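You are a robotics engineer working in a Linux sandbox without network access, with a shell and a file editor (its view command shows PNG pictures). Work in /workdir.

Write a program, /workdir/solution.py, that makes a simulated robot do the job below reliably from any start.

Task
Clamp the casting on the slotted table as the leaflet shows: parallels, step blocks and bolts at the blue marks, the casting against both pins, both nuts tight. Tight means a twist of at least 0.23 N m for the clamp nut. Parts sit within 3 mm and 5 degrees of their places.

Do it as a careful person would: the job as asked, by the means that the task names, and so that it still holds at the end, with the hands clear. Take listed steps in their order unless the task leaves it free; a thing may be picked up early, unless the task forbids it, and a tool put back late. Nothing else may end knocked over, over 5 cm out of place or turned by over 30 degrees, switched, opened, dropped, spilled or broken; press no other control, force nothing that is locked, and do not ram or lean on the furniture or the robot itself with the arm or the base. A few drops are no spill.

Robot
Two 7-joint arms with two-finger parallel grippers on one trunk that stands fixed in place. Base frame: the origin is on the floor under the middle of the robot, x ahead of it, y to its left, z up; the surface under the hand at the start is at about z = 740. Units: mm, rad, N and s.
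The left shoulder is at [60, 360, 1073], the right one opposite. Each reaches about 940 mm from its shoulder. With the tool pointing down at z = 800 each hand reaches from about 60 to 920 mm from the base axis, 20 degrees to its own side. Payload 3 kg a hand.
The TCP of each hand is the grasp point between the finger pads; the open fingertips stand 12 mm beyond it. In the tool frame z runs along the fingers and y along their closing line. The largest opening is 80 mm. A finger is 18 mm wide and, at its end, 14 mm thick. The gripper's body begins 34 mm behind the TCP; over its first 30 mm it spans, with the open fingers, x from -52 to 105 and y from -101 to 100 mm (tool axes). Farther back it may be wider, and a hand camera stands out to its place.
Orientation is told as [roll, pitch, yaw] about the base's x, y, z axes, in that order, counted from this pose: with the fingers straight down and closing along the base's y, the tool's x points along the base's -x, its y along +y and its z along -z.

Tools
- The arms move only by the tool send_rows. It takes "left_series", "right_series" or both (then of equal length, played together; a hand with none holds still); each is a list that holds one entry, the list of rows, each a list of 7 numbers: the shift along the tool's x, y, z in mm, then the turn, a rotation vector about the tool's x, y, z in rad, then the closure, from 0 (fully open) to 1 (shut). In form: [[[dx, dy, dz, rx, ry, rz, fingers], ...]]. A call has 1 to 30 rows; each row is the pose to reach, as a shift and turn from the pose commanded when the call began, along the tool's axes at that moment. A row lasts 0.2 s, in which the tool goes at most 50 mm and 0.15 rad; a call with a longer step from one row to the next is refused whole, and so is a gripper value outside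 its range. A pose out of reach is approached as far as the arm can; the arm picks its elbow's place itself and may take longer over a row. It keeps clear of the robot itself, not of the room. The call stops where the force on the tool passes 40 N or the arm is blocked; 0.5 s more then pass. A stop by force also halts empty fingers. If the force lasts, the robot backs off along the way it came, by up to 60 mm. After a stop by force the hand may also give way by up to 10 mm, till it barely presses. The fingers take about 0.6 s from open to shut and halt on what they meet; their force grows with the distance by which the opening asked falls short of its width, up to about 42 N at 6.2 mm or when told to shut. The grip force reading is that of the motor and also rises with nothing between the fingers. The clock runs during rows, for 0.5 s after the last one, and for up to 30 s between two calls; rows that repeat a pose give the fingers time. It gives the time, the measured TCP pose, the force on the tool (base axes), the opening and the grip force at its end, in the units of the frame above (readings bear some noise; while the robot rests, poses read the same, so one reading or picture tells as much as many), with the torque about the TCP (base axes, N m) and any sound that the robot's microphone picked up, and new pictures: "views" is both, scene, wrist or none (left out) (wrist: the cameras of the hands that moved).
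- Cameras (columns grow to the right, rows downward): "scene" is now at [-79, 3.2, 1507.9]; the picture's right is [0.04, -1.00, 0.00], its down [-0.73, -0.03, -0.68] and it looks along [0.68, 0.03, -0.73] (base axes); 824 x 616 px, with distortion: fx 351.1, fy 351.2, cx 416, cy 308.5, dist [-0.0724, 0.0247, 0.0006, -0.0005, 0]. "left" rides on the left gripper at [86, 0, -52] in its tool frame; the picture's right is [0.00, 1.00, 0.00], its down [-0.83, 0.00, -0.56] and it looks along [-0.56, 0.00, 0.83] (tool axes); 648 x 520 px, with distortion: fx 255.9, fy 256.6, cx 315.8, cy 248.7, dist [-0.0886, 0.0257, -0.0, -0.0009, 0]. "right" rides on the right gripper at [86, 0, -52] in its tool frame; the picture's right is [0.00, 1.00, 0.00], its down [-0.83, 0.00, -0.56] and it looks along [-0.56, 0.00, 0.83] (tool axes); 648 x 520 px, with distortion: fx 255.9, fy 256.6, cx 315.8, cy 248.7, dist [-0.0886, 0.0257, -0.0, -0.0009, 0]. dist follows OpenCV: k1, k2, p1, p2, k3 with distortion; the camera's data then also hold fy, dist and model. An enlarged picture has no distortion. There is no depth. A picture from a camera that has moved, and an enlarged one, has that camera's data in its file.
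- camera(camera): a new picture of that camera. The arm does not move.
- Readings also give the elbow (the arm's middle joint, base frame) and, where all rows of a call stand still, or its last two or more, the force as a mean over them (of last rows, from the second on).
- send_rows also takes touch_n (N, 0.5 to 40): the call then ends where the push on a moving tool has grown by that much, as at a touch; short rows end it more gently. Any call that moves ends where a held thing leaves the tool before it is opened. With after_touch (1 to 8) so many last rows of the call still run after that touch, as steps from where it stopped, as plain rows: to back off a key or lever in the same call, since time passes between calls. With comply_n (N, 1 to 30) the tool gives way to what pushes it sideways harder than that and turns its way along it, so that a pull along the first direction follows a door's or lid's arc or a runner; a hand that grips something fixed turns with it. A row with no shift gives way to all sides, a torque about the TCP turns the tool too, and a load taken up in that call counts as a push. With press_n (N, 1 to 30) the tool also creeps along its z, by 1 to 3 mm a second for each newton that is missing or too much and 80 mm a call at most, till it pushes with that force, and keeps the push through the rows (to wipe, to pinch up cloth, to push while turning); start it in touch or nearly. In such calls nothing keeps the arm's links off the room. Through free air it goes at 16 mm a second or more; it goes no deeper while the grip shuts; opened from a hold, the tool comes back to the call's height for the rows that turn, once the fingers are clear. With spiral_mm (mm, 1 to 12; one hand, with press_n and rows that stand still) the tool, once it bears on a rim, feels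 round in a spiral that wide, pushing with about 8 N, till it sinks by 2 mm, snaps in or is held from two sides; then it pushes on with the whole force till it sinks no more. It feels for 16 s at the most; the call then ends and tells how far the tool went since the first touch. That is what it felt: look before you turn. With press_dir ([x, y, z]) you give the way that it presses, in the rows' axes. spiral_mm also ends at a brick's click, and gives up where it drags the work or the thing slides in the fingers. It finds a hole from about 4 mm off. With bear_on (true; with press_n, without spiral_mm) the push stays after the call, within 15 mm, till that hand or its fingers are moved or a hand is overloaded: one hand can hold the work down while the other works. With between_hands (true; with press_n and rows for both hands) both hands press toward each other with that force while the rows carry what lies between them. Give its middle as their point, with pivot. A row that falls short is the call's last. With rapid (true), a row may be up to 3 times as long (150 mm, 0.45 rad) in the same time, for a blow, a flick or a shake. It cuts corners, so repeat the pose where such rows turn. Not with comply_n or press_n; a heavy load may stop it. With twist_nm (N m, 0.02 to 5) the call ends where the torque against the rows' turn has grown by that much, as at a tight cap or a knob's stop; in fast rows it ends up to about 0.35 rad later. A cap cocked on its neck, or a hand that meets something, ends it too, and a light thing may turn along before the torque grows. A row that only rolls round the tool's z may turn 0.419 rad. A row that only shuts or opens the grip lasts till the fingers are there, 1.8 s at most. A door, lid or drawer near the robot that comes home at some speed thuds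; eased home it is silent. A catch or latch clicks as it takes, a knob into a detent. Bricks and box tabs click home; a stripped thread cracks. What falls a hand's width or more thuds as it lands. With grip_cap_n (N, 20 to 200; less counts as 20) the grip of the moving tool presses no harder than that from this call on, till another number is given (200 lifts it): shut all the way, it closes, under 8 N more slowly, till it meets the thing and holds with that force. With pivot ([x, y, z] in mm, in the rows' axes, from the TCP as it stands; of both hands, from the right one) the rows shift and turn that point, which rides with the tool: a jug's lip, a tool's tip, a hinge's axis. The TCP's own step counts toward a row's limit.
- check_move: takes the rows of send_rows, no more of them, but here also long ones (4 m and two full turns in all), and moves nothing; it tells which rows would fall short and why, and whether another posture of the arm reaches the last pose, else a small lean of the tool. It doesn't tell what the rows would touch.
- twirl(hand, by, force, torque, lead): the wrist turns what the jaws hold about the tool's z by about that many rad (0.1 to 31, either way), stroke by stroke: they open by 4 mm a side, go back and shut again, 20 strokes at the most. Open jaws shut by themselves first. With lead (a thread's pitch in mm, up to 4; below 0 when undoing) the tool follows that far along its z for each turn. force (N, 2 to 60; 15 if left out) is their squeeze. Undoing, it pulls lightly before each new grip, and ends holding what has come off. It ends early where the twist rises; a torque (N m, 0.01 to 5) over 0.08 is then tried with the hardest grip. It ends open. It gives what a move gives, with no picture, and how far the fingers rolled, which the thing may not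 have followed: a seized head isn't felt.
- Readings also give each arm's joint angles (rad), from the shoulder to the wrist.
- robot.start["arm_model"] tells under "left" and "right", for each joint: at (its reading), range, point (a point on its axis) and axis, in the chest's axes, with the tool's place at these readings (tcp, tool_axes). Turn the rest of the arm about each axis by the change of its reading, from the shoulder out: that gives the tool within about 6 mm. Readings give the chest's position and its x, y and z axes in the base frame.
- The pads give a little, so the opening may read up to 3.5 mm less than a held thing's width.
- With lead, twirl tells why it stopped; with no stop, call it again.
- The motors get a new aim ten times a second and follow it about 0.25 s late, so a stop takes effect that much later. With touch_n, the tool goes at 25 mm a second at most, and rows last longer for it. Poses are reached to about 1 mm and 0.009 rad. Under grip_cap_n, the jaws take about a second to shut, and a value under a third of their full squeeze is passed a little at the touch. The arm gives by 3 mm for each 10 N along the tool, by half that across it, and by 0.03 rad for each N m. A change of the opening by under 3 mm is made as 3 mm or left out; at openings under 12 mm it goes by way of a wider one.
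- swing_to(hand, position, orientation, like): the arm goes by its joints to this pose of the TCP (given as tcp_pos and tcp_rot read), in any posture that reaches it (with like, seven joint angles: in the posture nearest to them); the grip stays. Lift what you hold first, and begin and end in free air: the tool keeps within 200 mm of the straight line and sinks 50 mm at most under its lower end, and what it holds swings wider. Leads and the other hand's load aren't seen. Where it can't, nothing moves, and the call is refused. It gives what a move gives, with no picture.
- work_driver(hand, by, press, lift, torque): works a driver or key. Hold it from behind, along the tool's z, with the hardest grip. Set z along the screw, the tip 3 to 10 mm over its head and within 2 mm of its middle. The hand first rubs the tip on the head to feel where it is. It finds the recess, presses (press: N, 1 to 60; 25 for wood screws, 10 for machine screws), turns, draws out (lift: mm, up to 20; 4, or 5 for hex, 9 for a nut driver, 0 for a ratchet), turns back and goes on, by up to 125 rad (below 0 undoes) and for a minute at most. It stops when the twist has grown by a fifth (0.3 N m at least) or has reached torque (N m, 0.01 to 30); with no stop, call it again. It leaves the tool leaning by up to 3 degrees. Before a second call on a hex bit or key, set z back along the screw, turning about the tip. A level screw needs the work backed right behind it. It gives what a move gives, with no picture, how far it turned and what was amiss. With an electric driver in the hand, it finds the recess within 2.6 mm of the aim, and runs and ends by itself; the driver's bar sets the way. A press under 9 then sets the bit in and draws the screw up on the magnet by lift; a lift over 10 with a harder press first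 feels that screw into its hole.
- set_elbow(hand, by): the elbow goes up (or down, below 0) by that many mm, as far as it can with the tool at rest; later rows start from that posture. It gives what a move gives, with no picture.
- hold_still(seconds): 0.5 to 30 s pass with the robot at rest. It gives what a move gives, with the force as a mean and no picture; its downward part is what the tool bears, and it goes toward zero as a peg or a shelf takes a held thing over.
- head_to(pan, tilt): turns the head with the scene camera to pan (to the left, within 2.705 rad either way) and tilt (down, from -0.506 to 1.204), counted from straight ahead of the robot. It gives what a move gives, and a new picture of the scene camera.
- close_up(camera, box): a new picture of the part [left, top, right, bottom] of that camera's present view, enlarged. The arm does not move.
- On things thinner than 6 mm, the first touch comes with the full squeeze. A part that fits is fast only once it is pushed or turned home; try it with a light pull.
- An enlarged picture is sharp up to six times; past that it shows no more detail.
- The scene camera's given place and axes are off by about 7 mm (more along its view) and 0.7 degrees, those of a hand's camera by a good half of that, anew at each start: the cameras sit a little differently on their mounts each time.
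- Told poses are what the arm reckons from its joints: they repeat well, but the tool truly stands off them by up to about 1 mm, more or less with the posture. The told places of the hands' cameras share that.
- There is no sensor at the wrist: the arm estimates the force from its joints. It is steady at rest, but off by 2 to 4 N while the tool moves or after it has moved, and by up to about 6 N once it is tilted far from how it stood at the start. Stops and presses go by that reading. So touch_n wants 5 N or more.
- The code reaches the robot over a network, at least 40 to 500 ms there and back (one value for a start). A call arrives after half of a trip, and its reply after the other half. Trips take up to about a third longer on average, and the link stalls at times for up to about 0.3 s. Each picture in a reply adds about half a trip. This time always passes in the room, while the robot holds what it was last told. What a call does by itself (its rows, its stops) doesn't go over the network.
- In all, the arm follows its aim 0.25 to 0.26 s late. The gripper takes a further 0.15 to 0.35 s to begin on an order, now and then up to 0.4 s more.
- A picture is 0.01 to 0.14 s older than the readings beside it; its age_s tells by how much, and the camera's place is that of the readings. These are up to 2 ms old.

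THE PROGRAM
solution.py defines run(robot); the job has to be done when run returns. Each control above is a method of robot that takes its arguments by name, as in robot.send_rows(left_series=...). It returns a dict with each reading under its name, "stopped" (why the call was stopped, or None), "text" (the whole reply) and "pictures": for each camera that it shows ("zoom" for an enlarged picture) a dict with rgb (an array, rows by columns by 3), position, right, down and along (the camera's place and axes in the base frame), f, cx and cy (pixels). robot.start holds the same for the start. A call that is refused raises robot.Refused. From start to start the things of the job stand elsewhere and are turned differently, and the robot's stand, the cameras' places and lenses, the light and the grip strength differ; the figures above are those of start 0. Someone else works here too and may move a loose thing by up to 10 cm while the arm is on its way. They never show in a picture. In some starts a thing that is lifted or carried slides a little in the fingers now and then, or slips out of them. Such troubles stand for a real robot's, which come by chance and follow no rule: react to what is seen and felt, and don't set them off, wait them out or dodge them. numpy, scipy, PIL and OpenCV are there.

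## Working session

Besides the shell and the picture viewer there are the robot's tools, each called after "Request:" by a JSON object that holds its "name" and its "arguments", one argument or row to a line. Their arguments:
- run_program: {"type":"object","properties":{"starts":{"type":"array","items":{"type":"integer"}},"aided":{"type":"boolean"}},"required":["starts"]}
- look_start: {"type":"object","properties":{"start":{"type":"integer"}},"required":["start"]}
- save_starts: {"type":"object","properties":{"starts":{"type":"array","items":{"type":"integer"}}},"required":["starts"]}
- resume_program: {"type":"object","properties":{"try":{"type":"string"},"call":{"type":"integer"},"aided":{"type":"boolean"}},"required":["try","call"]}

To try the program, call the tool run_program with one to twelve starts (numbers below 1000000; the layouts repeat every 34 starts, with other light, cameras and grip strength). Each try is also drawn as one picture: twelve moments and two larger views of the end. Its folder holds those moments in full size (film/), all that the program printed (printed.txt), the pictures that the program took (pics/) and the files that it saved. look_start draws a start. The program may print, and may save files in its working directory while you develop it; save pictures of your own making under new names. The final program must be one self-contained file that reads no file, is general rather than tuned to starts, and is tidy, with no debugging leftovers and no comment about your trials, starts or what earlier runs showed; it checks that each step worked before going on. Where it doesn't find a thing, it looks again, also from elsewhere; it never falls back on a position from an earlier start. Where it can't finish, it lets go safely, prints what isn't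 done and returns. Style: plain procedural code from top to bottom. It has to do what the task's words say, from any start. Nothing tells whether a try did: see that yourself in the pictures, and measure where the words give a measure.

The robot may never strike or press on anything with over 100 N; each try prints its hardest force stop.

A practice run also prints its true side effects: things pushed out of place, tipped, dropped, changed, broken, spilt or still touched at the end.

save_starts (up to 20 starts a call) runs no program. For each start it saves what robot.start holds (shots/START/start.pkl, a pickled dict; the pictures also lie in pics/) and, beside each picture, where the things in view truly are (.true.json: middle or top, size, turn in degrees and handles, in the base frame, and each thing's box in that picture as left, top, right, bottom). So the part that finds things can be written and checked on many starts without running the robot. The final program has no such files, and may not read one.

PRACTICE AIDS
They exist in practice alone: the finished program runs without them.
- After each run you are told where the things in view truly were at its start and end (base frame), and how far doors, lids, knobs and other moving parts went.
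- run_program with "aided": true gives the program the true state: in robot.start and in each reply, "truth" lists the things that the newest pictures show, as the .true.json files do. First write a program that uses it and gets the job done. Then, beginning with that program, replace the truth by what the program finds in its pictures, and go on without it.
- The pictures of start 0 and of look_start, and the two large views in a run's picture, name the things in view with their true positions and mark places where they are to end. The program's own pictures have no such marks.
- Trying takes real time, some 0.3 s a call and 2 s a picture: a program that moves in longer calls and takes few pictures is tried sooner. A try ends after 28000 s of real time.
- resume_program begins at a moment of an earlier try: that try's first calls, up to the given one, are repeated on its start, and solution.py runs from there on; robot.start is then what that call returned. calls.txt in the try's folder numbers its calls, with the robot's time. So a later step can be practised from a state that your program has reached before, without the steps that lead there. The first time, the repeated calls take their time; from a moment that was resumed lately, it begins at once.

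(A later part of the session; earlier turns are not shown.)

View /workdir/m.png

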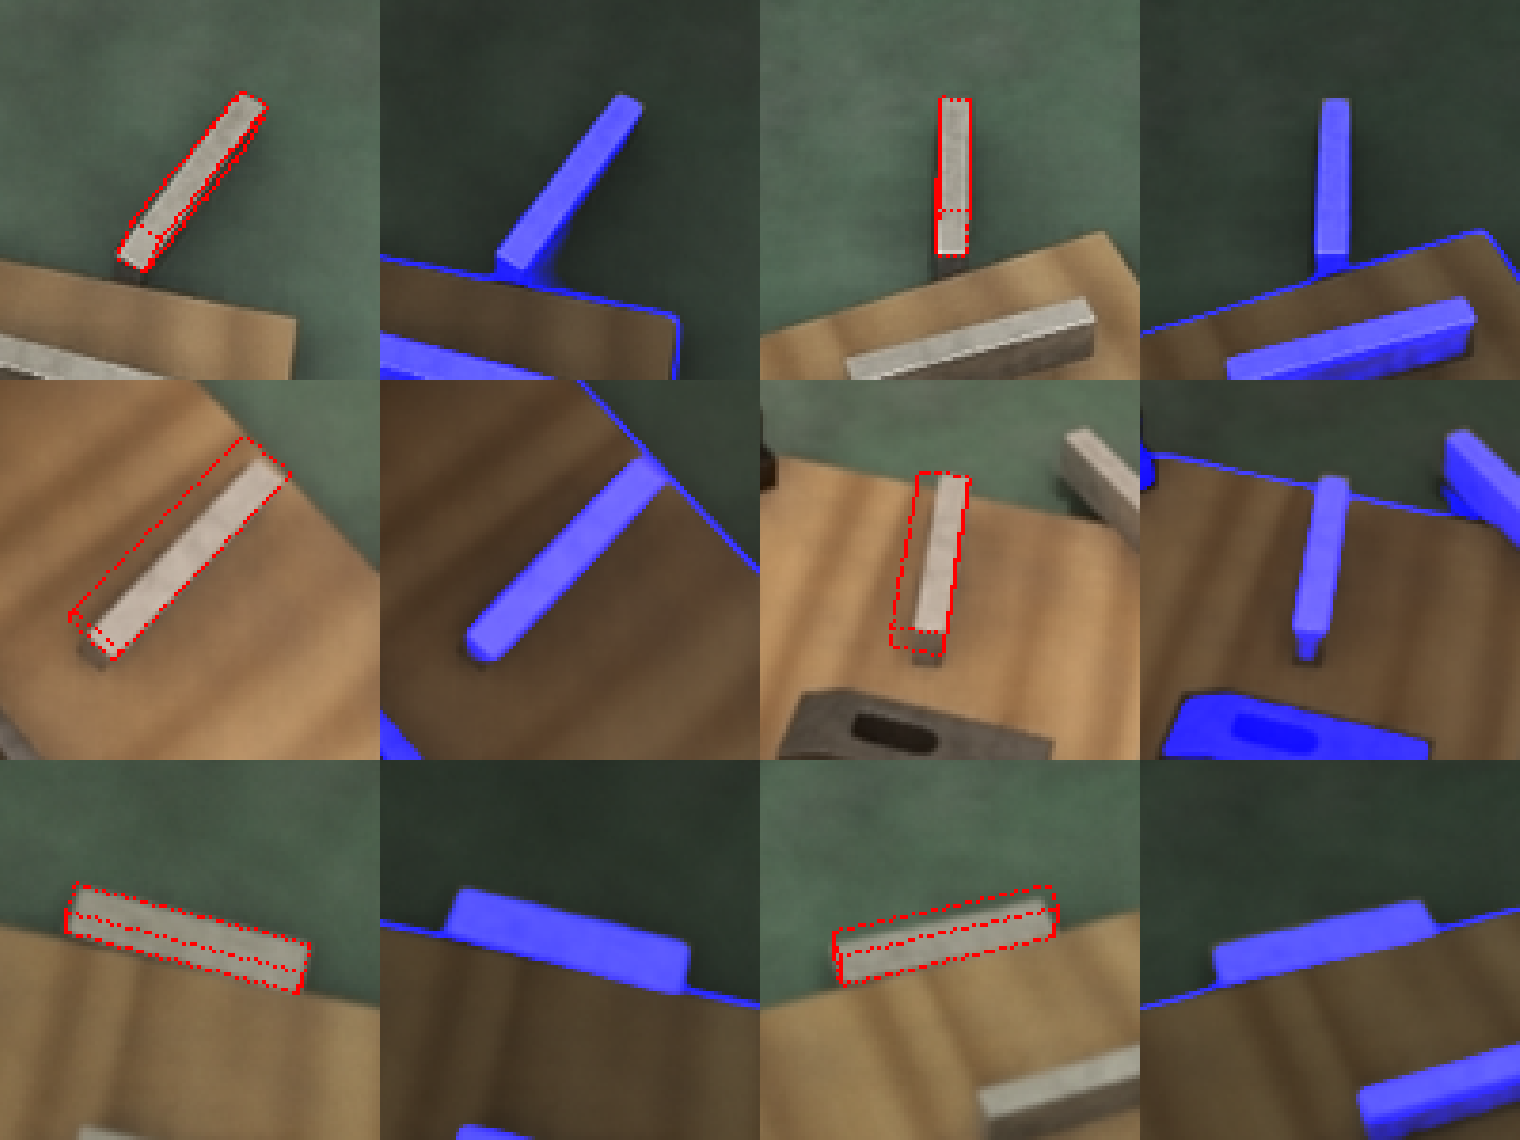

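```bash
cd /workdir && ls && wc -l src/* && cat build.sh
```

```text
bak
body.py
body_survey.py
build.sh
cal0.pkl
cal0.py
cal1.py
dev.py
devutil.py
ed.py
lg.sh
lib0.py
lm.py
m.png
m2.png
m3.png
meas.py
meas2.py
mont.py
off.py
pics
probe
runs
shots
show.py
solution.py
src
start0
summ.py
t1.py
t10.py
t11.py
t12.py
t13.py
t14.py
t15.py
t16.py
t2.py
t3.py
t4.py
t5.py
t6.py
t7.py
t8.out
t8.py
t9.py
  198 src/10_shapes.py
  229 src/20_vision.py
  327 src/25_find.py
  286 src/30_motion.py
  191 src/40_plan.py
  632 src/50_job.py
 1863 total
#!/bin/bash
cd /workdir; cat src/*.py > solution.py; [ "$1" = final ] || cat dev.py >> solution.py; python3 -c "import solution"
```

```bash
cd /workdir && cat src/10_shapes.py src/20_vision.py
```

```text
"""Clamp the casting on the slotted table, step by step as the leaflet shows.

The hand cameras are calibrated on the table's blue marks. Every part is found by
fitting its shape to the edges in the pictures, gripped where the hand has room,
measured again in the fingers, set in its place and checked there.
Units are mm, N and degrees; poses are 4 x 4 matrices.
"""
from types import SimpleNamespace as Record

import cv2
import numpy as np
from numpy.linalg import inv, norm
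from scipy.optimize import least_squares
from scipy.spatial import ConvexHull
from scipy.spatial.transform import Rotation

cv2.setNumThreads(1)

BENCH_Z = 740.0
HANDS = {"left": 1, "right": -1}
UP = np.array([0.0, 0.0, 1.0])
PITCH = 1.5         # of the bolts' thread
TWIST = 0.35        # N m; a nut has to stand 0.23

job = Record()      # what is known of the robot and the bench; run() fills it


class Trouble(Exception):
    """A step did not work out."""


# ---------------------------------------------------------------- poses

def pose_of(position=(0, 0, 0), axes=np.eye(3)):
    pose = np.eye(4)
    pose[:3, :3], pose[:3, 3] = axes, position
    return pose


def shift(x=0.0, y=0.0, z=0.0):
    return pose_of((x, y, z))


def turn(axis, degrees):
    """A turn about 'x', 'y', 'z' or a unit vector."""
    if isinstance(axis, str):
        axis = np.eye(3)["xyz".index(axis)]
    return pose_of(axes=cv2.Rodrigues(np.radians(degrees) * np.asarray(axis, float))[0])


def apply(pose, points):
    return np.asarray(points, float) @ pose[:3, :3].T + pose[:3, 3]


def turned_about(pose, point, rotation):
    return shift(*point) @ rotation @ shift(*-np.asarray(point)) @ pose


def unit(vectors):
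    return vectors / np.maximum(norm(vectors, axis=-1, keepdims=True), 1e-9)


def angle_between(a, b):
    return np.degrees(np.arctan2(norm(np.cross(a, b), axis=-1), np.sum(a * b, -1)))


def bearing(vector):
    return np.degrees(np.arctan2(vector[..., 1], vector[..., 0]))


def wrap(degrees, period=360.0):
    return (degrees + period / 2) % period - period / 2


def aligning(a, b):
    """The shortest turn that takes direction a to direction b."""
    return turn(unit(np.cross(a, b)), angle_between(a, b))


def ramp(value, low, high):
    return np.clip((value - low) / (high - low), 0, 1)


# ---------------------------------------------------------------- shapes

def box(x0, x1, y0, y1, z0, z1):
    return np.array([[x, y, z] for x in (x0, x1) for y in (y0, y1) for z in (z0, z1)], float)


def arc(radius, z, x=0.0, y=0.0, start=0, end=360, steps=24):
    angles = np.radians(np.linspace(start, end, steps + 1))
    return np.c_[x + radius * np.cos(angles), y + radius * np.sin(angles), np.full(steps + 1, z)]


def lathe(*profile, x=0.0, y=0.0, steps=24):
    """A round body from (radius, z) pairs."""
    return np.vstack([arc(radius, z, x, y, steps=steps)[:-1] for radius, z in profile])


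def slab(outline, y0, y1):
    """An outline in x and z, drawn out along y."""
    return np.array([[x, y, z] for x, z in outline for y in (y0, y1)], float)


def rectangle(x0, x1, y0, y1, z):
    return np.array([[x0, y0, z], [x1, y0, z], [x1, y1, z], [x0, y1, z], [x0, y0, z]], float)


def make_shape(pieces, lines=(), spacing=2.0):
    """A solid of convex pieces, with points along its edges.

    lines are (polyline, face normal) pairs: rims of holes and painted marks.
    Soft edges lie on round faces and show only where they form the outline.
    """
    hulls = [ConvexHull(piece) for piece in pieces]
    planes = [np.unique(hull.equations.round(5), axis=0) for hull in hulls]
    edges = []
    for index, hull in enumerate(hulls):
        normals = hull.equations[:, :3]
        for face, neighbours in enumerate(hull.neighbors):
            for corner, other in enumerate(neighbours):
                if other > face and normals[face] @ normals[other] < 0.9999:
                    a, b = hull.points[np.delete(hull.simplices[face], corner)]
                    edges.append((a, b, normals[face], normals[other], index))
    for line, normal in lines:
        edges += [(a, b, normal, normal, -1) for a, b in zip(line, line[1:])]
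    rows = []
    for a, b, first, second, index in edges:
        count = max(1, int(norm(b - a) / spacing))
        rows += [np.r_[a + (b - a) * (k + 0.5) / count, unit(b - a), first, second, norm(b - a) / count, index]
                 for k in range(count)]
    rows = np.array(rows)
    for index, faces in enumerate(planes):
        seam = (rows[:, :3] @ faces[:, :3].T + faces[:, 3]).max(1) < 0.02
        rows = rows[~seam | (rows[:, 13] == index) | (rows[:, 13] < 0)]
    corners = np.vstack(pieces)
    centre = (corners.min(0) + corners.max(0)) / 2
    balance = np.average([piece.mean(0) for piece in pieces], 0, [hull.volume for hull in hulls])
    return Record(pieces=pieces, planes=planes, corners=corners, centre=centre, balance=balance,
                  radius=norm(corners - centre, axis=1).max(), points=rows[:, :3], tangents=rows[:, 3:6],
                  first=rows[:, 6:9], second=rows[:, 9:12], lengths=rows[:, 12],
                  soft=(np.sum(rows[:, 6:9] * rows[:, 9:12], 1) > 0.94) & (rows[:, 13] >= 0))


# The slotted table: origin in the middle of its top, x along the slots toward the pin holes.
BLUE_MARKS = [(x0, x1, *sorted((side * y0, side * y1))) for side in (1, -1)
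              for x0, x1, y0, y1 in ((-36, 12, 87, 111), (9, 19, 7, 38), (-19, -9, 7, 38))]
TABLE = make_shape(
    [box(-70, 70, -115, 115, -32, -19)]
    + [box(-70, 70, y0, y1, -11.5, 0) for y0, y1 in ((-115, -66), (-54, -6), (6, 54), (66, 115))]
    + [box(-70, 70, y0, y1, -19, -11.5) for y0, y1 in ((-115, -69.7), (-50.3, -9.7), (9.7, 50.3), (69.7, 115))],
    [(rectangle(*mark, 0.2), UP) for mark in BLUE_MARKS]
    + [(arc(5.4, 0, 33, y, steps=16), UP) for y in (30, -30)], spacing=3.0)

# The parts stand upright on their origins.
SHAPES = {
    "parallel": make_shape([box(-37.85, 37.85, -4.95, 4.95, 0.15, 17.85)]),
    "pin": make_shape([lathe((7, 12.3), (7.2, 45.3), (6.5, 46)), lathe((4.3, 0), (5, 0.8), (5, 12.3))]),
    "casting": make_shape([box(-41.7, 41.7, -25.75, 25.75, 0.4, 23.5), lathe((16.8, 23.5), (16.8, 32.8))],
                          [(arc(8.9, 32.8), UP)]),
    "bolt": make_shape([np.array([[a * u, b * v, z] for a in (1, -1) for b in (1, -1)
                                  for u, v in ((8.8, 6.8), (6.8, 8.8)) for z in (0.1, 5.9)]),
                        lathe((4.9, 5.9), (4.9, 86), (4, 87))]),
    "block": make_shape([box(0, 23.9, -11.9, 11.9, 0.1, 41.9), box(-12, 0, -11.9, 11.9, 0.1, 27.9),
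                         box(-23.9, -12, -11.9, 11.9, 0.1, 13.9)]),
    "strap": make_shape([slab([(38.9, 0.1), (38.9, 12.9), (-25.5, 12.9), (-38.9, 5.8), (-38.9, 0.1)], -12.9, 12.9)],
                        [(np.vstack([arc(5.8, z, 1.4, 0, -90, 90, 8), arc(3, z, -17, 2.8, 90, 180, 3),
                                     arc(3, z, -17, -2.8, 180, 270, 3), [[1.4, -5.8, z]]]), normal)
                         for z, normal in ((12.9, UP), (0.1, -UP))]),
    "washer": make_shape([lathe((11.9, 0), (12.5, 0.6), (12.5, 4.4), (11.9, 5), steps=32)],
                         [(arc(5.9, 5), UP), (arc(5.9, 0), -UP)]),
    "nut": make_shape([lathe((13.5, 3), (14.2, 3.7), (14.2, 14.5), (14, 15.4), (13.4, 16), steps=32),
                       lathe((11.9, 0.1), (11.9, 3), steps=32)], [(arc(5.5, 16), UP), (arc(5.5, 0.1), -UP)]),
}
ROUND = ("pin", "bolt", "washer", "nut")
WAISTS = {"casting": 12, "strap": 6.5, "nut": 9.5}      # turned over about this height, these look much the same
FOOTPRINTS = {"casting": 2700, "strap": 1000, "block": 900, "parallel": 700, "nut": 450, "bolt": 250,
              "washer": 300, "pin": 140}        # the least area of bench that each covers

# A tray has its origin in the middle of its top; on it are holders for bolt, pin, washer and strap.
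TRAY_BOARD = make_shape([box(-140, 140, -110, 110, -12, 0)], spacing=4.0)
TRAYS = {side: make_shape(TRAY_BOARD.pieces
                          + [lathe((radius, 0), (radius, height), x=x, y=y * sign, steps=12)
                             for x, y, radius, height in ((-100, 25, 17.5, 8), (-100, 80, 11.5, 10), (-15, -55, 9, 8))]
                          + [box(-5, 15, 45 * sign + y - 4, 45 * sign + y + 4, 0, 8) for y in (-28, 28)], spacing=50)
         for side, sign in HANDS.items()}

# The leaflet leans back from its origin, the middle of its lower edge.
LEAFLET = make_shape([slab([(-3, 0), (-3, 5), (139, 266), (200, 0)], -218, 218)], spacing=50)

# The hand, in the tool's frame. A finger's origin is on its pad.
FINGER = make_shape([box(-9, 9, 0, 13.7, -6.5, 12),
                     np.vstack([box(-9, 9, 0, 13.7, -7, -6.5), box(-10, 10, 11, 25.5, -24.5, -24)]),
                     box(-10, 10, 11, 25.5, -34, -24)], spacing=50)
PALM = make_shape([box(-21, 21, -101, 101, -104, -34), box(-52, -21, -17, 17, -82, -45),
                   slab([(92, -48), (108, -69), (88, -90), (21, -100), (21, -80), (71, -60)], -16, 16),
                   lathe((48, -104), (68, -170), (68, -280), steps=10)], spacing=50)
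POINTING_DOWN = turn("y", 180)


# ---------------------------------------------------------------- pictures

def make_view(picture, hand):
    """A picture without distortion, with its camera and its colour channels."""
    rgb, f, cx, cy = picture["rgb"], picture["f"], picture["cx"], picture["cy"]
    if "dist" in picture:
        lens = np.array([[f, 0, cx], [0, picture["fy"], cy], [0, 0, 1]])
        rgb = cv2.undistort(rgb, lens, np.array(picture["dist"], float), None,
                            np.array([[f, 0, cx], [0, f, cy], [0, 0, 1]]))
    axes = Rotation.from_matrix(np.c_[picture["right"], picture["down"], picture["along"]]).as_matrix()
    told = pose_of(picture["position"], axes)
    red, green, blue = cv2.split(np.log(cv2.GaussianBlur(rgb.astype(np.float32), (0, 0), 1.0) + 4))
    warmth, blueness = red - green, blue - green
    level = np.exp(green / 2) / 10
    return Record(hand=hand, told=told, camera=told @ job.mount_error.get(hand, np.eye(4)), tool=None,
                  load=[], f=f, middle=np.array([cx, cy]), size=np.array(rgb.shape[1::-1]),
                  warmth=warmth, blueness=blueness, light=green,
                  contrast=cv2.merge([2 * level, 1.5 * level * warmth, 1.2 * level * blueness]))


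def project(view, points):
    seen = (points - view.camera[:3, 3]) @ view.camera[:3, :3]
    return seen[..., :2] / np.maximum(seen[..., 2:], 1.0) * view.f + view.middle


def sight_lines(view, pixels):
    flat = (pixels - view.middle) / view.f
    return np.concatenate([flat, np.ones_like(flat[..., :1])], -1) @ view.camera[:3, :3].T


def onto_level(view, pixels, z):
    rays, eye = sight_lines(view, pixels), view.camera[:3, 3]
    return eye + rays * (z - eye[2]) / np.minimum(rays[..., 2:], -1e-3)


def pixels_per_mm(view, point):
    return view.f / max((point - view.camera[:3, 3]) @ view.camera[:3, 2], 20.0)


def in_picture(view, pixels, border=2):
    return np.all((pixels > border) & (pixels < view.size - 1 - border), -1)


def sample(image, pixels, outside=0.0):
    return cv2.remap(image, pixels.astype(np.float32), None, cv2.INTER_LINEAR, borderValue=outside)


def silhouette(view, things):
    """The pixels covered by (shape, pose) pairs."""
    mask = np.zeros(view.size[::-1], np.uint8)
    for shape, pose in things:
        for piece in shape.pieces:
            pixels = np.clip(project(view, apply(pose, piece)), -8000, 8000)
            cv2.fillConvexPoly(mask, cv2.convexHull(np.int32(pixels * 8)), 1, cv2.LINE_8, 3)
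    return mask


def grown(mask, pixels):
    """A mask grown, or shrunk, by so many pixels."""
    side = 2 * int(round(abs(pixels))) + 1
    kernel = cv2.getStructuringElement(cv2.MORPH_ELLIPSE, (side, side))
    return (cv2.dilate if pixels > 0 else cv2.erode)(mask, kernel)


# ---------------------------------------------------------------- fitting shapes to edges

def hidden_by(shape, points, eye, margin=-0.1):
    """Which points the shape hides from the eye (all in the shape's frame)."""
    hidden = np.zeros(len(points), bool)
    near = norm(np.cross(shape.centre - eye, unit(eye - points)), axis=1) < shape.radius + 2
    if near.any():
        for faces in shape.planes:
            height = points[near] @ faces[:, :3].T + faces[:, 3] - margin
            slope = (eye - points[near]) @ faces[:, :3].T + 1e-9
            cut = -height / slope
            hidden[near] |= np.where(slope < 0, cut, 0).max(1) < np.where(slope > 0, cut, 1).min(1)
    return hidden


def visible_edges(shape, pose, view, others=()):
    """The edge points that a view shows: their numbers, pixels, directions and outline sides."""
    eye = apply(inv(pose), view.camera[:3, 3])
    first = np.sum((eye - shape.points) * shape.first, 1) > 0
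    second = np.sum((eye - shape.points) * shape.second, 1) > 0
    seen = np.flatnonzero((first != second) | (first & ~shape.soft))
    seen = seen[~hidden_by(shape, shape.points[seen], eye)]
    seen = seen[in_picture(view, project(view, apply(pose, shape.points[seen])), 4)]
    for other, other_pose, margin in others:
        frame = inv(other_pose) @ pose
        seen = seen[~hidden_by(other, apply(frame, shape.points[seen]), apply(frame, eye), margin)]
    points = shape.points[seen]
    pixels = project(view, apply(pose, points))
    along = unit(project(view, apply(pose, points + 0.1 * shape.tangents[seen])) - pixels)
    across = along[:, ::-1] * [1, -1]
    outward = project(view, apply(pose, points + 0.1 * (shape.first + shape.second)[seen])) - pixels
    across *= np.where(np.sum(across * outward, 1) < 0, -1, 1)[:, None]
    return seen, pixels, along, across, (first != second)[seen]


def measure_edges(shape, pose, view, reach, others=()):
    """Look for the picture's edges within reach of the shape's.

    Each one found gives a plane through the camera in which the shape's point must lie.
    """
    seen, pixels, along, across, outline = visible_edges(shape, pose, view, others)
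    if len(seen) < 5:
        return None
    scale = pixels_per_mm(view, apply(pose, shape.centre))
    span = max(reach * scale, 2.0)
    offsets = np.arange(-np.ceil(span) - 2, np.ceil(span) + 2.1, 0.5)
    line = pixels[:, None] + across[:, None] * offsets[:, None]
    profile = sum(sample(view.contrast, np.clip(line + k * max(1.0, 0.4 * scale) * along[:, None], 0, view.size - 1))
                  for k in (-2, -1, 0, 1, 2)) / 5
    slope, offsets = norm(profile[:, 6:] - profile[:, :-6], axis=2), offsets[3:-3]
    before, here, after = slope[:, :-2], slope[:, 1:-1], slope[:, 2:]
    appeal = np.sqrt(np.minimum(here, 0.5)) * np.exp(-0.7 * (offsets[1:-1] / span) ** 2)
    appeal *= (here >= before) & (here > after)
    best = np.arange(len(seen)), appeal.argmax(1)
    bend = np.minimum(before[best] - 2 * here[best] + after[best], -1e-6)
    offset = offsets[1:-1][best[1]] + 0.25 * np.clip((before[best] - after[best]) / bend, -2, 2)
    found = pixels + across * offset[:, None]
    normals = unit(np.cross(sight_lines(view, found), sight_lines(view, found + along)))
    strength = ramp(here[best], 0.025, 0.09) * (appeal[best] > 0)
    return Record(view=view, points=shape.points[seen], normals=normals, strength=strength, outline=outline,
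                  lengths=shape.lengths[seen], blur=0.12 + 0.45 / scale)


def misses(edges, pose):
    return np.sum((apply(pose, edges.points) - edges.view.camera[:3, 3]) * edges.normals, 1)


def fit_shape(shape, pose, views, reaches=(4, 2.5, 1.5, 1), leeway=(5, 5, 5, 10, 10, 10), frame=np.eye(3),
              others=lambda view: ()):
    """Move a shape onto the edges in the views; gives its pose and the share of edges that agree.

    leeway is how far it may plausibly shift (mm) and turn (degrees) along the frame's axes.
    """
    axes = np.kron(np.eye(2), frame)
    prior = axes @ np.diag(1 / np.r_[leeway[:3], np.radians(leeway[3:])] ** 2) @ axes.T
    moved, found = np.zeros(6), []
    for reach in reaches:
        found = [measure_edges(shape, pose, view, reach, others(view)) for view in views]
        found = [edges for edges in found if edges]
        for width in (0.6, 0.4, 0.25):
            centre = apply(pose, shape.centre)
            matrix, vector = prior.copy(), -prior @ moved
            for edges in found:
                miss = misses(edges, pose)
                weight = edges.strength * np.minimum(edges.lengths, 2) / (edges.blur ** 2 * 12)
                weight = weight / (1 + (miss / max(width * reach, 1.5 * edges.blur)) ** 2) ** 2
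                rows = np.c_[edges.normals, np.cross(apply(pose, edges.points) - centre, edges.normals)]
                matrix += rows.T @ (rows * weight[:, None])
                vector -= rows.T @ (weight * miss)
            step = np.linalg.solve(matrix, vector)
            pose = shift(*step[:3]) @ turned_about(pose, centre, pose_of(axes=cv2.Rodrigues(step[3:])[0]))
            moved += step
    agreed = total = 0.0
    for edges in found:
        weight = edges.lengths * np.where(edges.outline, 1.0, 0.5)
        agreed += np.sum(weight * edges.strength * np.exp(-0.5 * (misses(edges, pose) / (2 * edges.blur)) ** 2))
        total += weight.sum()
    return pose, agreed / (total + 10)


def ridges_of(view, scale, spread):
    """The edges of a view, smeared over so many mm, with their directions as doubled angles."""
    contrast = cv2.GaussianBlur(view.contrast, (0, 0), max(0.3, 0.27 * spread * scale))
    dx, dy = (cv2.Sobel(contrast, cv2.CV_32F, *order) / 8 for order in ((1, 0), (0, 1)))
    power = np.sum(dx * dx + dy * dy, 2) + (0.025 / max(1.0, 0.46 * spread * scale)) ** 2
    return [cv2.GaussianBlur(np.sum(part, 2) / power, (0, 0), spread * scale)
            for part in (dx * dx - dy * dy, 2 * dx * dy)]


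def doubled(directions):
    return np.c_[directions[:, 0] ** 2 - directions[:, 1] ** 2, 2 * directions[:, 0] * directions[:, 1]]


def likely_poses(shape, poses, shifts, view, others, count=4):
    """Try each pose with each shift in one view; gives the best few to start a fit from."""
    ridges = np.dstack(ridges_of(view, pixels_per_mm(view, apply(poses[0], shape.centre)), 0.5))
    trials = []
    for pose in poses:
        seen, _, _, across, _ = visible_edges(shape, pose, view, others)
        if len(seen) > 5:
            found = sample(ridges, project(view, apply(pose, shape.points[seen]) + shifts[:, None]))
            scores = np.sum(found * doubled(across), 2) @ shape.lengths[seen] / (shape.lengths[seen].sum() + 10)
            for _ in range(2):
                best = scores.argmax()
                trials.append((scores[best], shift(*shifts[best]) @ pose))
                scores[norm(shifts - shifts[best], axis=1) < 2.5] = -1
    return [pose for _, pose in sorted(trials, key=lambda trial: -trial[0])[:count]]


# ---------------------------------------------------------------- the slotted table

def calibrate_cameras(views):
    """Find each hand camera's error of mounting and the table's pose from views of the table."""
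    found, tables = [], []
    for view in views:
        table, score = table_from_marks(view)
        if score > 0.3:
            table, share = fit_shape(TABLE, table, [view], (5, 3, 2, 1.5, 1), (8, 8, 8, 1, 1, 2), others=in_the_way)
            if share > 0.3:
                found.append(measure_edges(TABLE, table, view, 1.0, in_the_way(view)))
                tables.append(table)
    if any(sum(edges.view.hand == hand for edges in found) < 2 for hand in HANDS):
        return False

    def unpack(values):
        errors = {hand: pose_of(six[:3], cv2.Rodrigues(np.radians(six[3:]))[0])
                  for hand, six in zip(HANDS, values[:12].reshape(2, 6))}
        return errors, shift(*values[12:15]) @ turn("z", values[15])

    def residuals(values):
        errors, table = unpack(values)
        rows = [values[:12] / np.tile([4, 4, 4, 0.6, 0.6, 0.6], 2) * 0.5, [40 * (values[14] - BENCH_Z - 32)]]
        for edges in found:
            seen = apply(inv(edges.view.told @ errors[edges.view.hand]) @ table, edges.points)
            rows.append(np.sum(seen * (edges.normals @ edges.view.camera[:3, :3]), 1) * edges.strength)
        return np.concatenate(rows)

    guess = np.r_[np.zeros(12), tables[0][:2, 3], BENCH_Z + 32, bearing(tables[0][:3, 0])]
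    guess = least_squares(residuals, guess).x
    job.mount_error, job.table = unpack(least_squares(residuals, guess, loss="soft_l1", f_scale=0.3).x)
    for view in views:
        view.camera = view.told @ job.mount_error[view.hand]
    return True
```

```bash
cd /workdir && cat src/25_find.py
```

```text
# ---------------------------------------------------------------- finding things

def match_on_level(view, evidence, z, outlines, yaws, middle, reach, against):
    """Find a flat pattern in an image of evidence; gives its pose and how well it matches."""
    cell = 2.0
    half = int(max(norm(outline, axis=1).max() for outline in outlines) / cell) + 10
    count = int(reach / cell) + half
    x, y = np.mgrid[-count:count + 1, -count:count + 1] * cell + np.asarray(middle)[:2, None, None]
    level = sample(evidence.astype(np.float32), project(view, np.dstack([x, y, np.full_like(x, z)])))
    level = cv2.GaussianBlur(level, (0, 0), 1.0)
    best = None, 0.0
    for yaw in yaws:
        pattern = np.zeros((2 * half + 1, 2 * half + 1), np.uint8)
        for outline in outlines:
            cv2.fillConvexPoly(pattern, np.int32((apply(turn("z", yaw), outline)[:, 1::-1] / cell + half) * 8), 1, 8, 3)
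        rim = grown(pattern, 8) - pattern
        weights = np.float32(pattern / pattern.sum() - against * (rim / rim.sum()))
        _, score, _, (column, row) = cv2.minMaxLoc(cv2.matchTemplate(level, weights, cv2.TM_CCORR))
        if score > best[1]:
            best = shift(x[row + half, 0], y[0, column + half], z) @ turn("z", yaw), score
    return best


def table_from_marks(view):
    tint = view.blueness - view.warmth
    return match_on_level(view, ramp(tint - np.median(tint), 0.45, 0.65), BENCH_Z + 32,
                          [rectangle(*mark, 0) for mark in BLUE_MARKS], np.arange(-60, 60.1, 1.5), (650, 0), 300, 0.7)


def learn_mat_colour(views):
    """The green mat's colour as each camera sees it, from the views of the table."""
    for hand in HANDS:
        colours = np.vstack([np.c_[view.warmth[around], view.blueness[around]] for view in views if view.hand == hand
                             for around in [grown(silhouette(view, [(TABLE, job.table)]), 8) == 0]])
        greenest = np.percentile(colours[:, 0], 20)
        job.mat_colour[hand] = np.median(colours[abs(colours[:, 0] - greenest) < 0.07], 0)


def off_mat(view):
    return ramp(view.warmth - job.mat_colour[view.hand][0], 0.07, 0.15)


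def find_tray(side, views):
    """The wooden tray on one side of the table."""
    view = views[0]
    wood = ramp(view.warmth - job.mat_colour[view.hand][0], 0.2, 0.33)
    tray, score = match_on_level(view, wood, BENCH_Z + 12, [rectangle(-140, 140, -110, 110, 0)],
                                 np.arange(-45, 45.1, 2), job.table[:3, 3] + [0, 290 * HANDS[side], 0], 130, 0.7)
    if score > 0.4:
        tray, share = fit_shape(TRAY_BOARD, tray, views, (8, 5, 3, 2, 1.5), (8, 8, 0.3, 0.05, 0.05, 3))
        if share > 0.3:
            job.trays[side] = tray
    return side in job.trays


def find_leaflet(view):
    """The leaflet that stands behind the table, from the line on which its paper meets the mat."""
    paper = off_mat(view) * ramp(view.blueness - job.mat_colour[view.hand][1], -0.22, -0.12)
    leaflet, score = match_on_level(view, paper, BENCH_Z, [rectangle(0, 30, -218, 218, 0)], np.arange(-45, 45.1, 2),
                                    job.table[:3, 3] + [230, 0, 0], 130, 0.7)
    if score > 0.4:
        job.leaflet = leaflet


def furniture():
    """What stands on the bench besides the parts, as (shape, pose) pairs."""
    things = [(TABLE, job.table), (LEAFLET, job.leaflet)] + [(TRAYS[side], pose) for side, pose in job.trays.items()]
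    return [(shape, pose) for shape, pose in things if pose is not None]


def known_edges(view):
    """The pixels on the edges of the table and of the parts that are in their places."""
    mask = np.zeros(view.size[::-1], np.uint8)
    things = table_and_parts(*loose_parts())
    for shape, pose in things:
        columns, rows = np.int32(visible_edges(shape, pose, view, in_the_way(view, things))[1].T)
        mask[rows, columns] = 1
    return mask


def mark_foreground(view):
    """Add to a view where it shows something other than mat and tray, and the features used in searching."""
    if hasattr(view, "foreground"):
        return
    scale = pixels_per_mm(view, onto_level(view, view.size / 2, BENCH_Z + 15))
    trays = silhouette(view, [(TRAYS[side], pose) for side, pose in job.trays.items()])
    table = silhouette(view, [(TABLE, job.table)])
    blind = grown(silhouette(view, hand_in_view(view)), 6 + 0.03 * view.f)
    wood = (trays > table) & (blind == 0) & (view.warmth > job.mat_colour[view.hand][0] + 0.27)
    if wood.sum() > 8000:
        job.wood_colour[view.hand] = np.median(view.warmth[wood]), np.median(view.blueness[wood])
    warmth, blueness = job.wood_colour.get(view.hand, job.mat_colour[view.hand] + [0.38, -0.22])
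    greyness = view.blueness - blueness - 1.5 * (view.warmth - warmth)
    small = cv2.resize(view.light, None, fx=0.25 / scale, fy=0.25 / scale, interpolation=cv2.INTER_AREA)
    around = cv2.blur(cv2.morphologyEx(small, cv2.MORPH_CLOSE, np.ones((17, 17))), (5, 5))
    view.shade = view.light - cv2.resize(around, tuple(view.size))
    view.brass = ramp(-greyness, 0.2, 0.35)
    dark = ramp(-view.shade, 0.75, 1.05)
    on_wood, on_mat = np.maximum.reduce([ramp(greyness, 0.17, 0.3), view.brass, dark]), np.maximum(off_mat(view), dark)
    either = grown(trays, 1 + scale) > grown(trays, -1 - scale)
    foreground = np.where(either, np.minimum(on_mat, on_wood), np.where(trays, on_wood, on_mat))
    tops = silhouette(view, [(TRAY_BOARD, pose @ np.diag([1, 1, 0, 1])) for pose in job.trays.values()])
    view.known = (grown(table, 1 + scale) == 0) & (blind == 0)
    view.known &= (grown(np.uint8(trays > tops), 1) == 0) | (view.brass > 0.5)
    if job.leaflet is not None:
        view.known &= silhouette(view, [(LEAFLET, job.leaflet)]) == 0
    pixels = np.dstack(np.meshgrid(*map(np.arange, view.size)))
    view.known &= (job.bench[cells_of(onto_level(view, pixels, BENCH_Z))] | trays) > 0
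    view.foreground = np.float32(foreground * view.known)

    spread = 1.6 * scale
    known = cv2.GaussianBlur(np.float32(view.known), (0, 0), spread)
    smooth = cv2.GaussianBlur(view.foreground, (0, 0), spread) / np.maximum(known, 0.05)
    falls = [-cv2.Sobel(smooth, cv2.CV_32F, *order) * known * spread * 2.5 / 8 for order in ((1, 0), (0, 1))]
    fresh = 1 - grown(known_edges(view), 2 * scale)
    view.features = np.float32(np.dstack(falls + [ridge * fresh for ridge in ridges_of(view, scale, 1.3)])).reshape(-1, 4)


def note_bench(views):
    """Widen the map of the bench by the mat that these views show."""
    for view in views:
        mat = (off_mat(view) < 0.3) & (abs(view.blueness - job.mat_colour[view.hand][1]) < 0.1)
        _, labels, stats, _ = cv2.connectedComponentsWithStats(cv2.erode(np.uint8(mat), np.ones((5, 5))))
        rows, columns = np.nonzero((labels > 0) & (stats[labels, cv2.CC_STAT_AREA] > 5000))
        seen = onto_level(view, np.c_[columns, rows][::7], BENCH_Z)[:, :2]
        job.bench[cells_of(seen[norm(seen - job.table[:2, 3], axis=1) < 800])] = 1
    cv2.fillConvexPoly(job.bench, cv2.convexHull(cv2.findNonZero(job.bench)), 1)


def resting_ways(kind):
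    """The attitudes in which a part may lie, coarsely spaced."""
    faces, period = {
        "parallel": ([("x", 0), ("x", 90)], 180),
        "casting": ([("x", 0), ("x", 90), ("x", 180), ("y", 90)], 180),
        "block": ([("x", 0), ("x", 90), ("x", -90), ("y", 90), ("y", -131)], 360),
        "strap": ([("x", 0), ("x", 180), ("x", 90), ("x", -90)], 360),
        "pin": ([("x", 0), ("x", 180), ("x", 90)], 360),
        "bolt": ([("x", 0), ("x", 93)], 360),
        "washer": ([("x", 0), ("x", 30), ("x", 90)], 360),
        "nut": ([("x", tilt) for tilt in range(0, 181, 30)], 360),
    }[kind]
    ways = []
    for axis, tilt in faces:
        yaws = np.arange(0, period, 30 if kind in ("nut", "washer") else 12)
        if kind in ROUND and tilt in (0, 180):
            yaws = yaws[:7] if kind == "bolt" else yaws[:1]
        ways += [turn("z", yaw) @ turn(axis, tilt) for yaw in yaws]
    return ways


def best_spot(shape, attitude, views, spots, levels):
    """Among spots for its middle and levels to rest on, where a part in this attitude matches the views best."""
    rise = -apply(attitude, shape.corners - shape.centre)[:, 2].min()
    places = np.array([np.c_[spots, np.full(len(spots), level + rise)] for level in levels]).reshape(-1, 3)
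    middle = places.mean(0)
    pose = shift(*middle) @ attitude @ shift(*-shape.centre)
    scores = np.zeros(len(places))
    for view in views:
        seen, pixels, _, across, outline = visible_edges(shape, pose, view)
        if outline.sum() < 8:
            continue
        keep = slice(None, None, 1 + len(seen) // 70)
        lengths, pixels, across, outline = shape.lengths[seen][keep], pixels[keep], across[keep], outline[keep]
        rim, ridge = lengths * outline / max(lengths @ outline, 1), 0.6 * lengths / lengths.sum()
        weights = np.c_[across * rim[:, None], doubled(across) * ridge[:, None]]
        at = np.rint((project(view, places) - project(view, middle))[:, None] + pixels).astype(int)
        at = np.clip(at[..., 1], 0, view.size[1] - 1) * view.size[0] + np.clip(at[..., 0], 0, view.size[0] - 1)
        scores += view.features.take(at, axis=0).reshape(len(places), -1) @ np.float32(weights).ravel()
    best = scores.argmax()
    return scores[best] / len(views), shift(*places[best] - middle) @ pose


def likeness(kind, pose, views, others=()):
    """How well a part's outline and colour agree with the foreground of the views, from 0 to 1."""
    shape, fills, rims, colours = SHAPES[kind], [], [], []
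    for view in views:
        scale = pixels_per_mm(view, pose[:3, 3])
        body = silhouette(view, [(shape, pose)])
        free = view.known & (grown(silhouette(view, others), scale) == 0)
        inside = (grown(body, -0.8 * scale) > 0) & free
        rim = (grown(body, 1 + 4 * scale) > grown(body, 1 + scale)) & free
        if inside.sum() > 20 and rim.sum() > 20:
            fills.append(view.foreground[inside].mean())
            rims.append(view.foreground[rim].mean())
            colours.append((view.brass[inside].mean(), np.median(view.shade[inside])))
    if not fills:
        return 0.85 if on_table(pose[:3, 3], 40) else 0.4
    brass, shade = np.mean(colours, 0)
    if kind == "nut":
        colour = ramp(brass, 0.1, 0.4)
    elif kind == "block":
        colour = ramp(-shade, 0.2, 0.5)
    elif kind in ("strap", "bolt"):
        colour = ramp(-brass, -0.5, -0.2)
    else:
        colour = ramp(-brass, -0.5, -0.2) * ramp(shade, -0.9, -0.6)
    return ramp(np.mean(fills), 0.3, 0.75) * (1 - 0.8 * np.mean(rims)) * colour


def resting_levels(kind, spots):
    """The heights on which a part may rest at these spots: mat, tray and holders, or the table and what is on it."""
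    levels = []
    if not on_table(spots).all():
        levels += [0, 12] + [20] * (kind in ("strap", "washer"))
    if on_table(spots).mean() > 0.3:
        levels += [32, 50, 74, 87] + {"pin": [20], "bolt": [13], "nut": [99]}.get(kind, [])
    return BENCH_Z + np.array(levels)


def settled(kind, pose, view):
    """A pose rid of small errors of sight: level if it nearly is, and down on what it nearly rests on."""
    shape = SHAPES[kind]
    centre = apply(pose, shape.centre)
    upmost = max(np.vstack([pose[:3, :3].T, -pose[:3, :3].T]), key=lambda axis: axis[2])
    if angle_between(upmost, UP) < 4 and (kind != "bolt" or pose[2, 2] > 0.9):
        pose = turned_about(pose, centre, aligning(upmost, UP))
    drop = min(resting_levels(kind, centre[None]) + 0.1 - apply(pose, shape.corners)[:, 2].min(), key=abs)
    sight = centre - view.camera[:3, 3]
    return shift(*sight * drop / sight[2]) @ pose if abs(drop) < 3.5 else pose


def fit_part(kind, pose, views, others):
    """Fit a part from a first guess; gives its pose and a grade. It cannot lie sunk into the bench or a tray."""
    shape = SHAPES[kind]
    pose, share = fit_shape(shape, pose, views, (3, 2.5, 2, 1.5, 1), others=lambda view: in_the_way(view, others))
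    corners = apply(pose, shape.corners)
    floor = np.full(len(corners), BENCH_Z)
    for tray in job.trays.values():
        floor[np.all(abs(apply(inv(tray), corners)[:, :2]) < (136, 106), 1)] = tray[2, 3]
    return pose, share * likeness(kind, pose, views, others) * (1 - ramp(np.max(floor - corners[:, 2]), 2.5, 6))


def search_part(kind, views, spots, others, guesses=()):
    """The best pose of a part whose middle is over one of the spots, and its grade."""
    shape, levels, guesses = SHAPES[kind], resting_levels(kind, spots), list(guesses)
    trials = sorted((best_spot(shape, way, views, spots, levels) for way in resting_ways(kind)), key=lambda t: -t[0])
    nudges = [np.eye(4), turn("z", 6), turn("z", -6)]
    nudges += [turn("z", yaw) @ turn("x", 13) @ turn("z", -yaw) for yaw in range(0, 360, 60)]
    nearby = np.mgrid[-3:3.1:1.5, -3:3.1:1.5].reshape(2, -1).T
    for score, pose in trials[:4]:
        if score > max(0.2, 0.75 * trials[0][0]):
            middle, attitude = apply(pose, shape.centre), pose_of(axes=pose[:3, :3])
            foot = apply(pose, shape.corners)[:, 2].min()
            feet = sorted({*levels, *np.clip(foot + np.array([-8, -4, 4]), BENCH_Z, None)})
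            guesses.append(max((best_spot(shape, nudge @ attitude, views, middle[:2] + nearby, feet) for nudge in nudges),
                               key=lambda t: t[0])[1])
    if not guesses:
        return trials[0][1], 0.0
    results = [fit_part(kind, guess, views, others) for guess in guesses]
    pose, grade = max(results, key=lambda result: result[1])
    if grade < 0.4:
        return pose, grade
    if kind in WAISTS:
        results.append(fit_part(kind, pose @ turned_about(np.eye(4), WAISTS[kind] * UP, turn("x", 180)), views, others))
    # Of two poses that fit, the one that accounts for more edges is the likelier.
    return max(results, key=lambda result: (result[1] - 0.35) * sum(
        shape.lengths[visible_edges(shape, result[0], view)[0]].sum() for view in views))


def unexplained_patches(views, things):
    """Patches of the bench, as lists of spots, over which all views show something other than these things."""
    cell = 3.0
    x, y = np.mgrid[300:1050:cell, -750:750:cell]
    filled = np.zeros(x.shape, np.uint8)
    rests = [view.foreground * (1 - grown(silhouette(view, things), 1.5)) for view in views]
    for z in BENCH_Z + np.array([4, 10, 16, 23, 30]):
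        pixels = [project(view, np.dstack([x, y, np.full_like(x, z)])) for view in views]
        filled |= np.min([sample(rest, at) for rest, at in zip(rests, pixels)], 0) > 0.55
    count, labels = cv2.connectedComponents(cv2.morphologyEx(filled, cv2.MORPH_OPEN, np.ones((2, 2)), anchor=(0, 0)))
    patches = []
    for label in range(1, count):
        patch = np.uint8(labels == label)
        if 8 <= patch.sum() < 2500:
            inside = grown(cv2.morphologyEx(patch, cv2.MORPH_CLOSE, np.ones((5, 5))), 1) > 0
            patches.append(np.c_[x[inside], y[inside]])
    return patches


def find_parts(views, wanted, known):
    """Explain what the views show by parts of the wanted kinds; gives (kind, pose, grade) triples."""
    for view in views:
        mark_foreground(view)
    wanted, known, found, tried = list(wanted), list(known), [], set()
    for _ in range(3):
        offers = []
        for spots in unexplained_patches(views, known):
            if spots.tobytes() in tried:
                continue
            tried.add(spots.tobytes())
            spots = spots[::1 + len(spots) // 500]
            kinds = [kind for kind in FOOTPRINTS if kind in wanted and FOOTPRINTS[kind] < 9 * len(spots) + 2000 * (len(spots) > 240)]
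            for kind in sorted(kinds, key=lambda kind: abs(np.log(2 * FOOTPRINTS[kind] / (9 * len(spots))))):
                offers.append((kind, *search_part(kind, views, spots, known)))
                if offers[-1][2] > 0.8:
                    break
        for kind, pose, grade in sorted(offers, key=lambda offer: -offer[2]):
            if grade > 0.3 and kind in wanted and not any(overlap((SHAPES[kind], pose), thing) for thing in known):
                wanted.remove(kind)
                known.append((SHAPES[kind], pose))
                found.append((kind, pose, grade))
        if not offers or not wanted:
            break
    return found


def find_on_table(kind, views):
    """The table has the colour of the parts, so on it they are found by their edges alone; gives a pose or None."""
    known, tile = table_and_parts(), np.mgrid[-24:24.1:3, -24:24.1:3, 0:1].reshape(3, -1).T
    offers = [search_part(kind, views, apply(job.table, tile + [x, y, 0])[:, :2], known)
              for x in (-48, 0, 48) for y in (-96, -48, 0, 48, 96)]
    solids = [(shape, pose) for shape, pose in known if shape is not SHAPES["bolt"]]
    for pose, grade in sorted(offers, key=lambda offer: -offer[1]):
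        if grade > 0.45 and not any(overlap((SHAPES[kind], pose), thing) for thing in solids):
            return pose, grade
    return None


def overlap(first, second):
    """Whether two (shape, pose) pairs claim the same space."""
    for (shape, pose), (other, other_pose) in ((first, second), (second, first)):
        points = apply(inv(other_pose) @ pose, shape.centre + 0.9 * (shape.points - shape.centre))
        inside = np.any([(points @ faces[:, :3].T + faces[:, 3]).max(1) < -1 for faces in other.planes], 0)
        if inside.mean() > 0.06:
            return True
    return False
```

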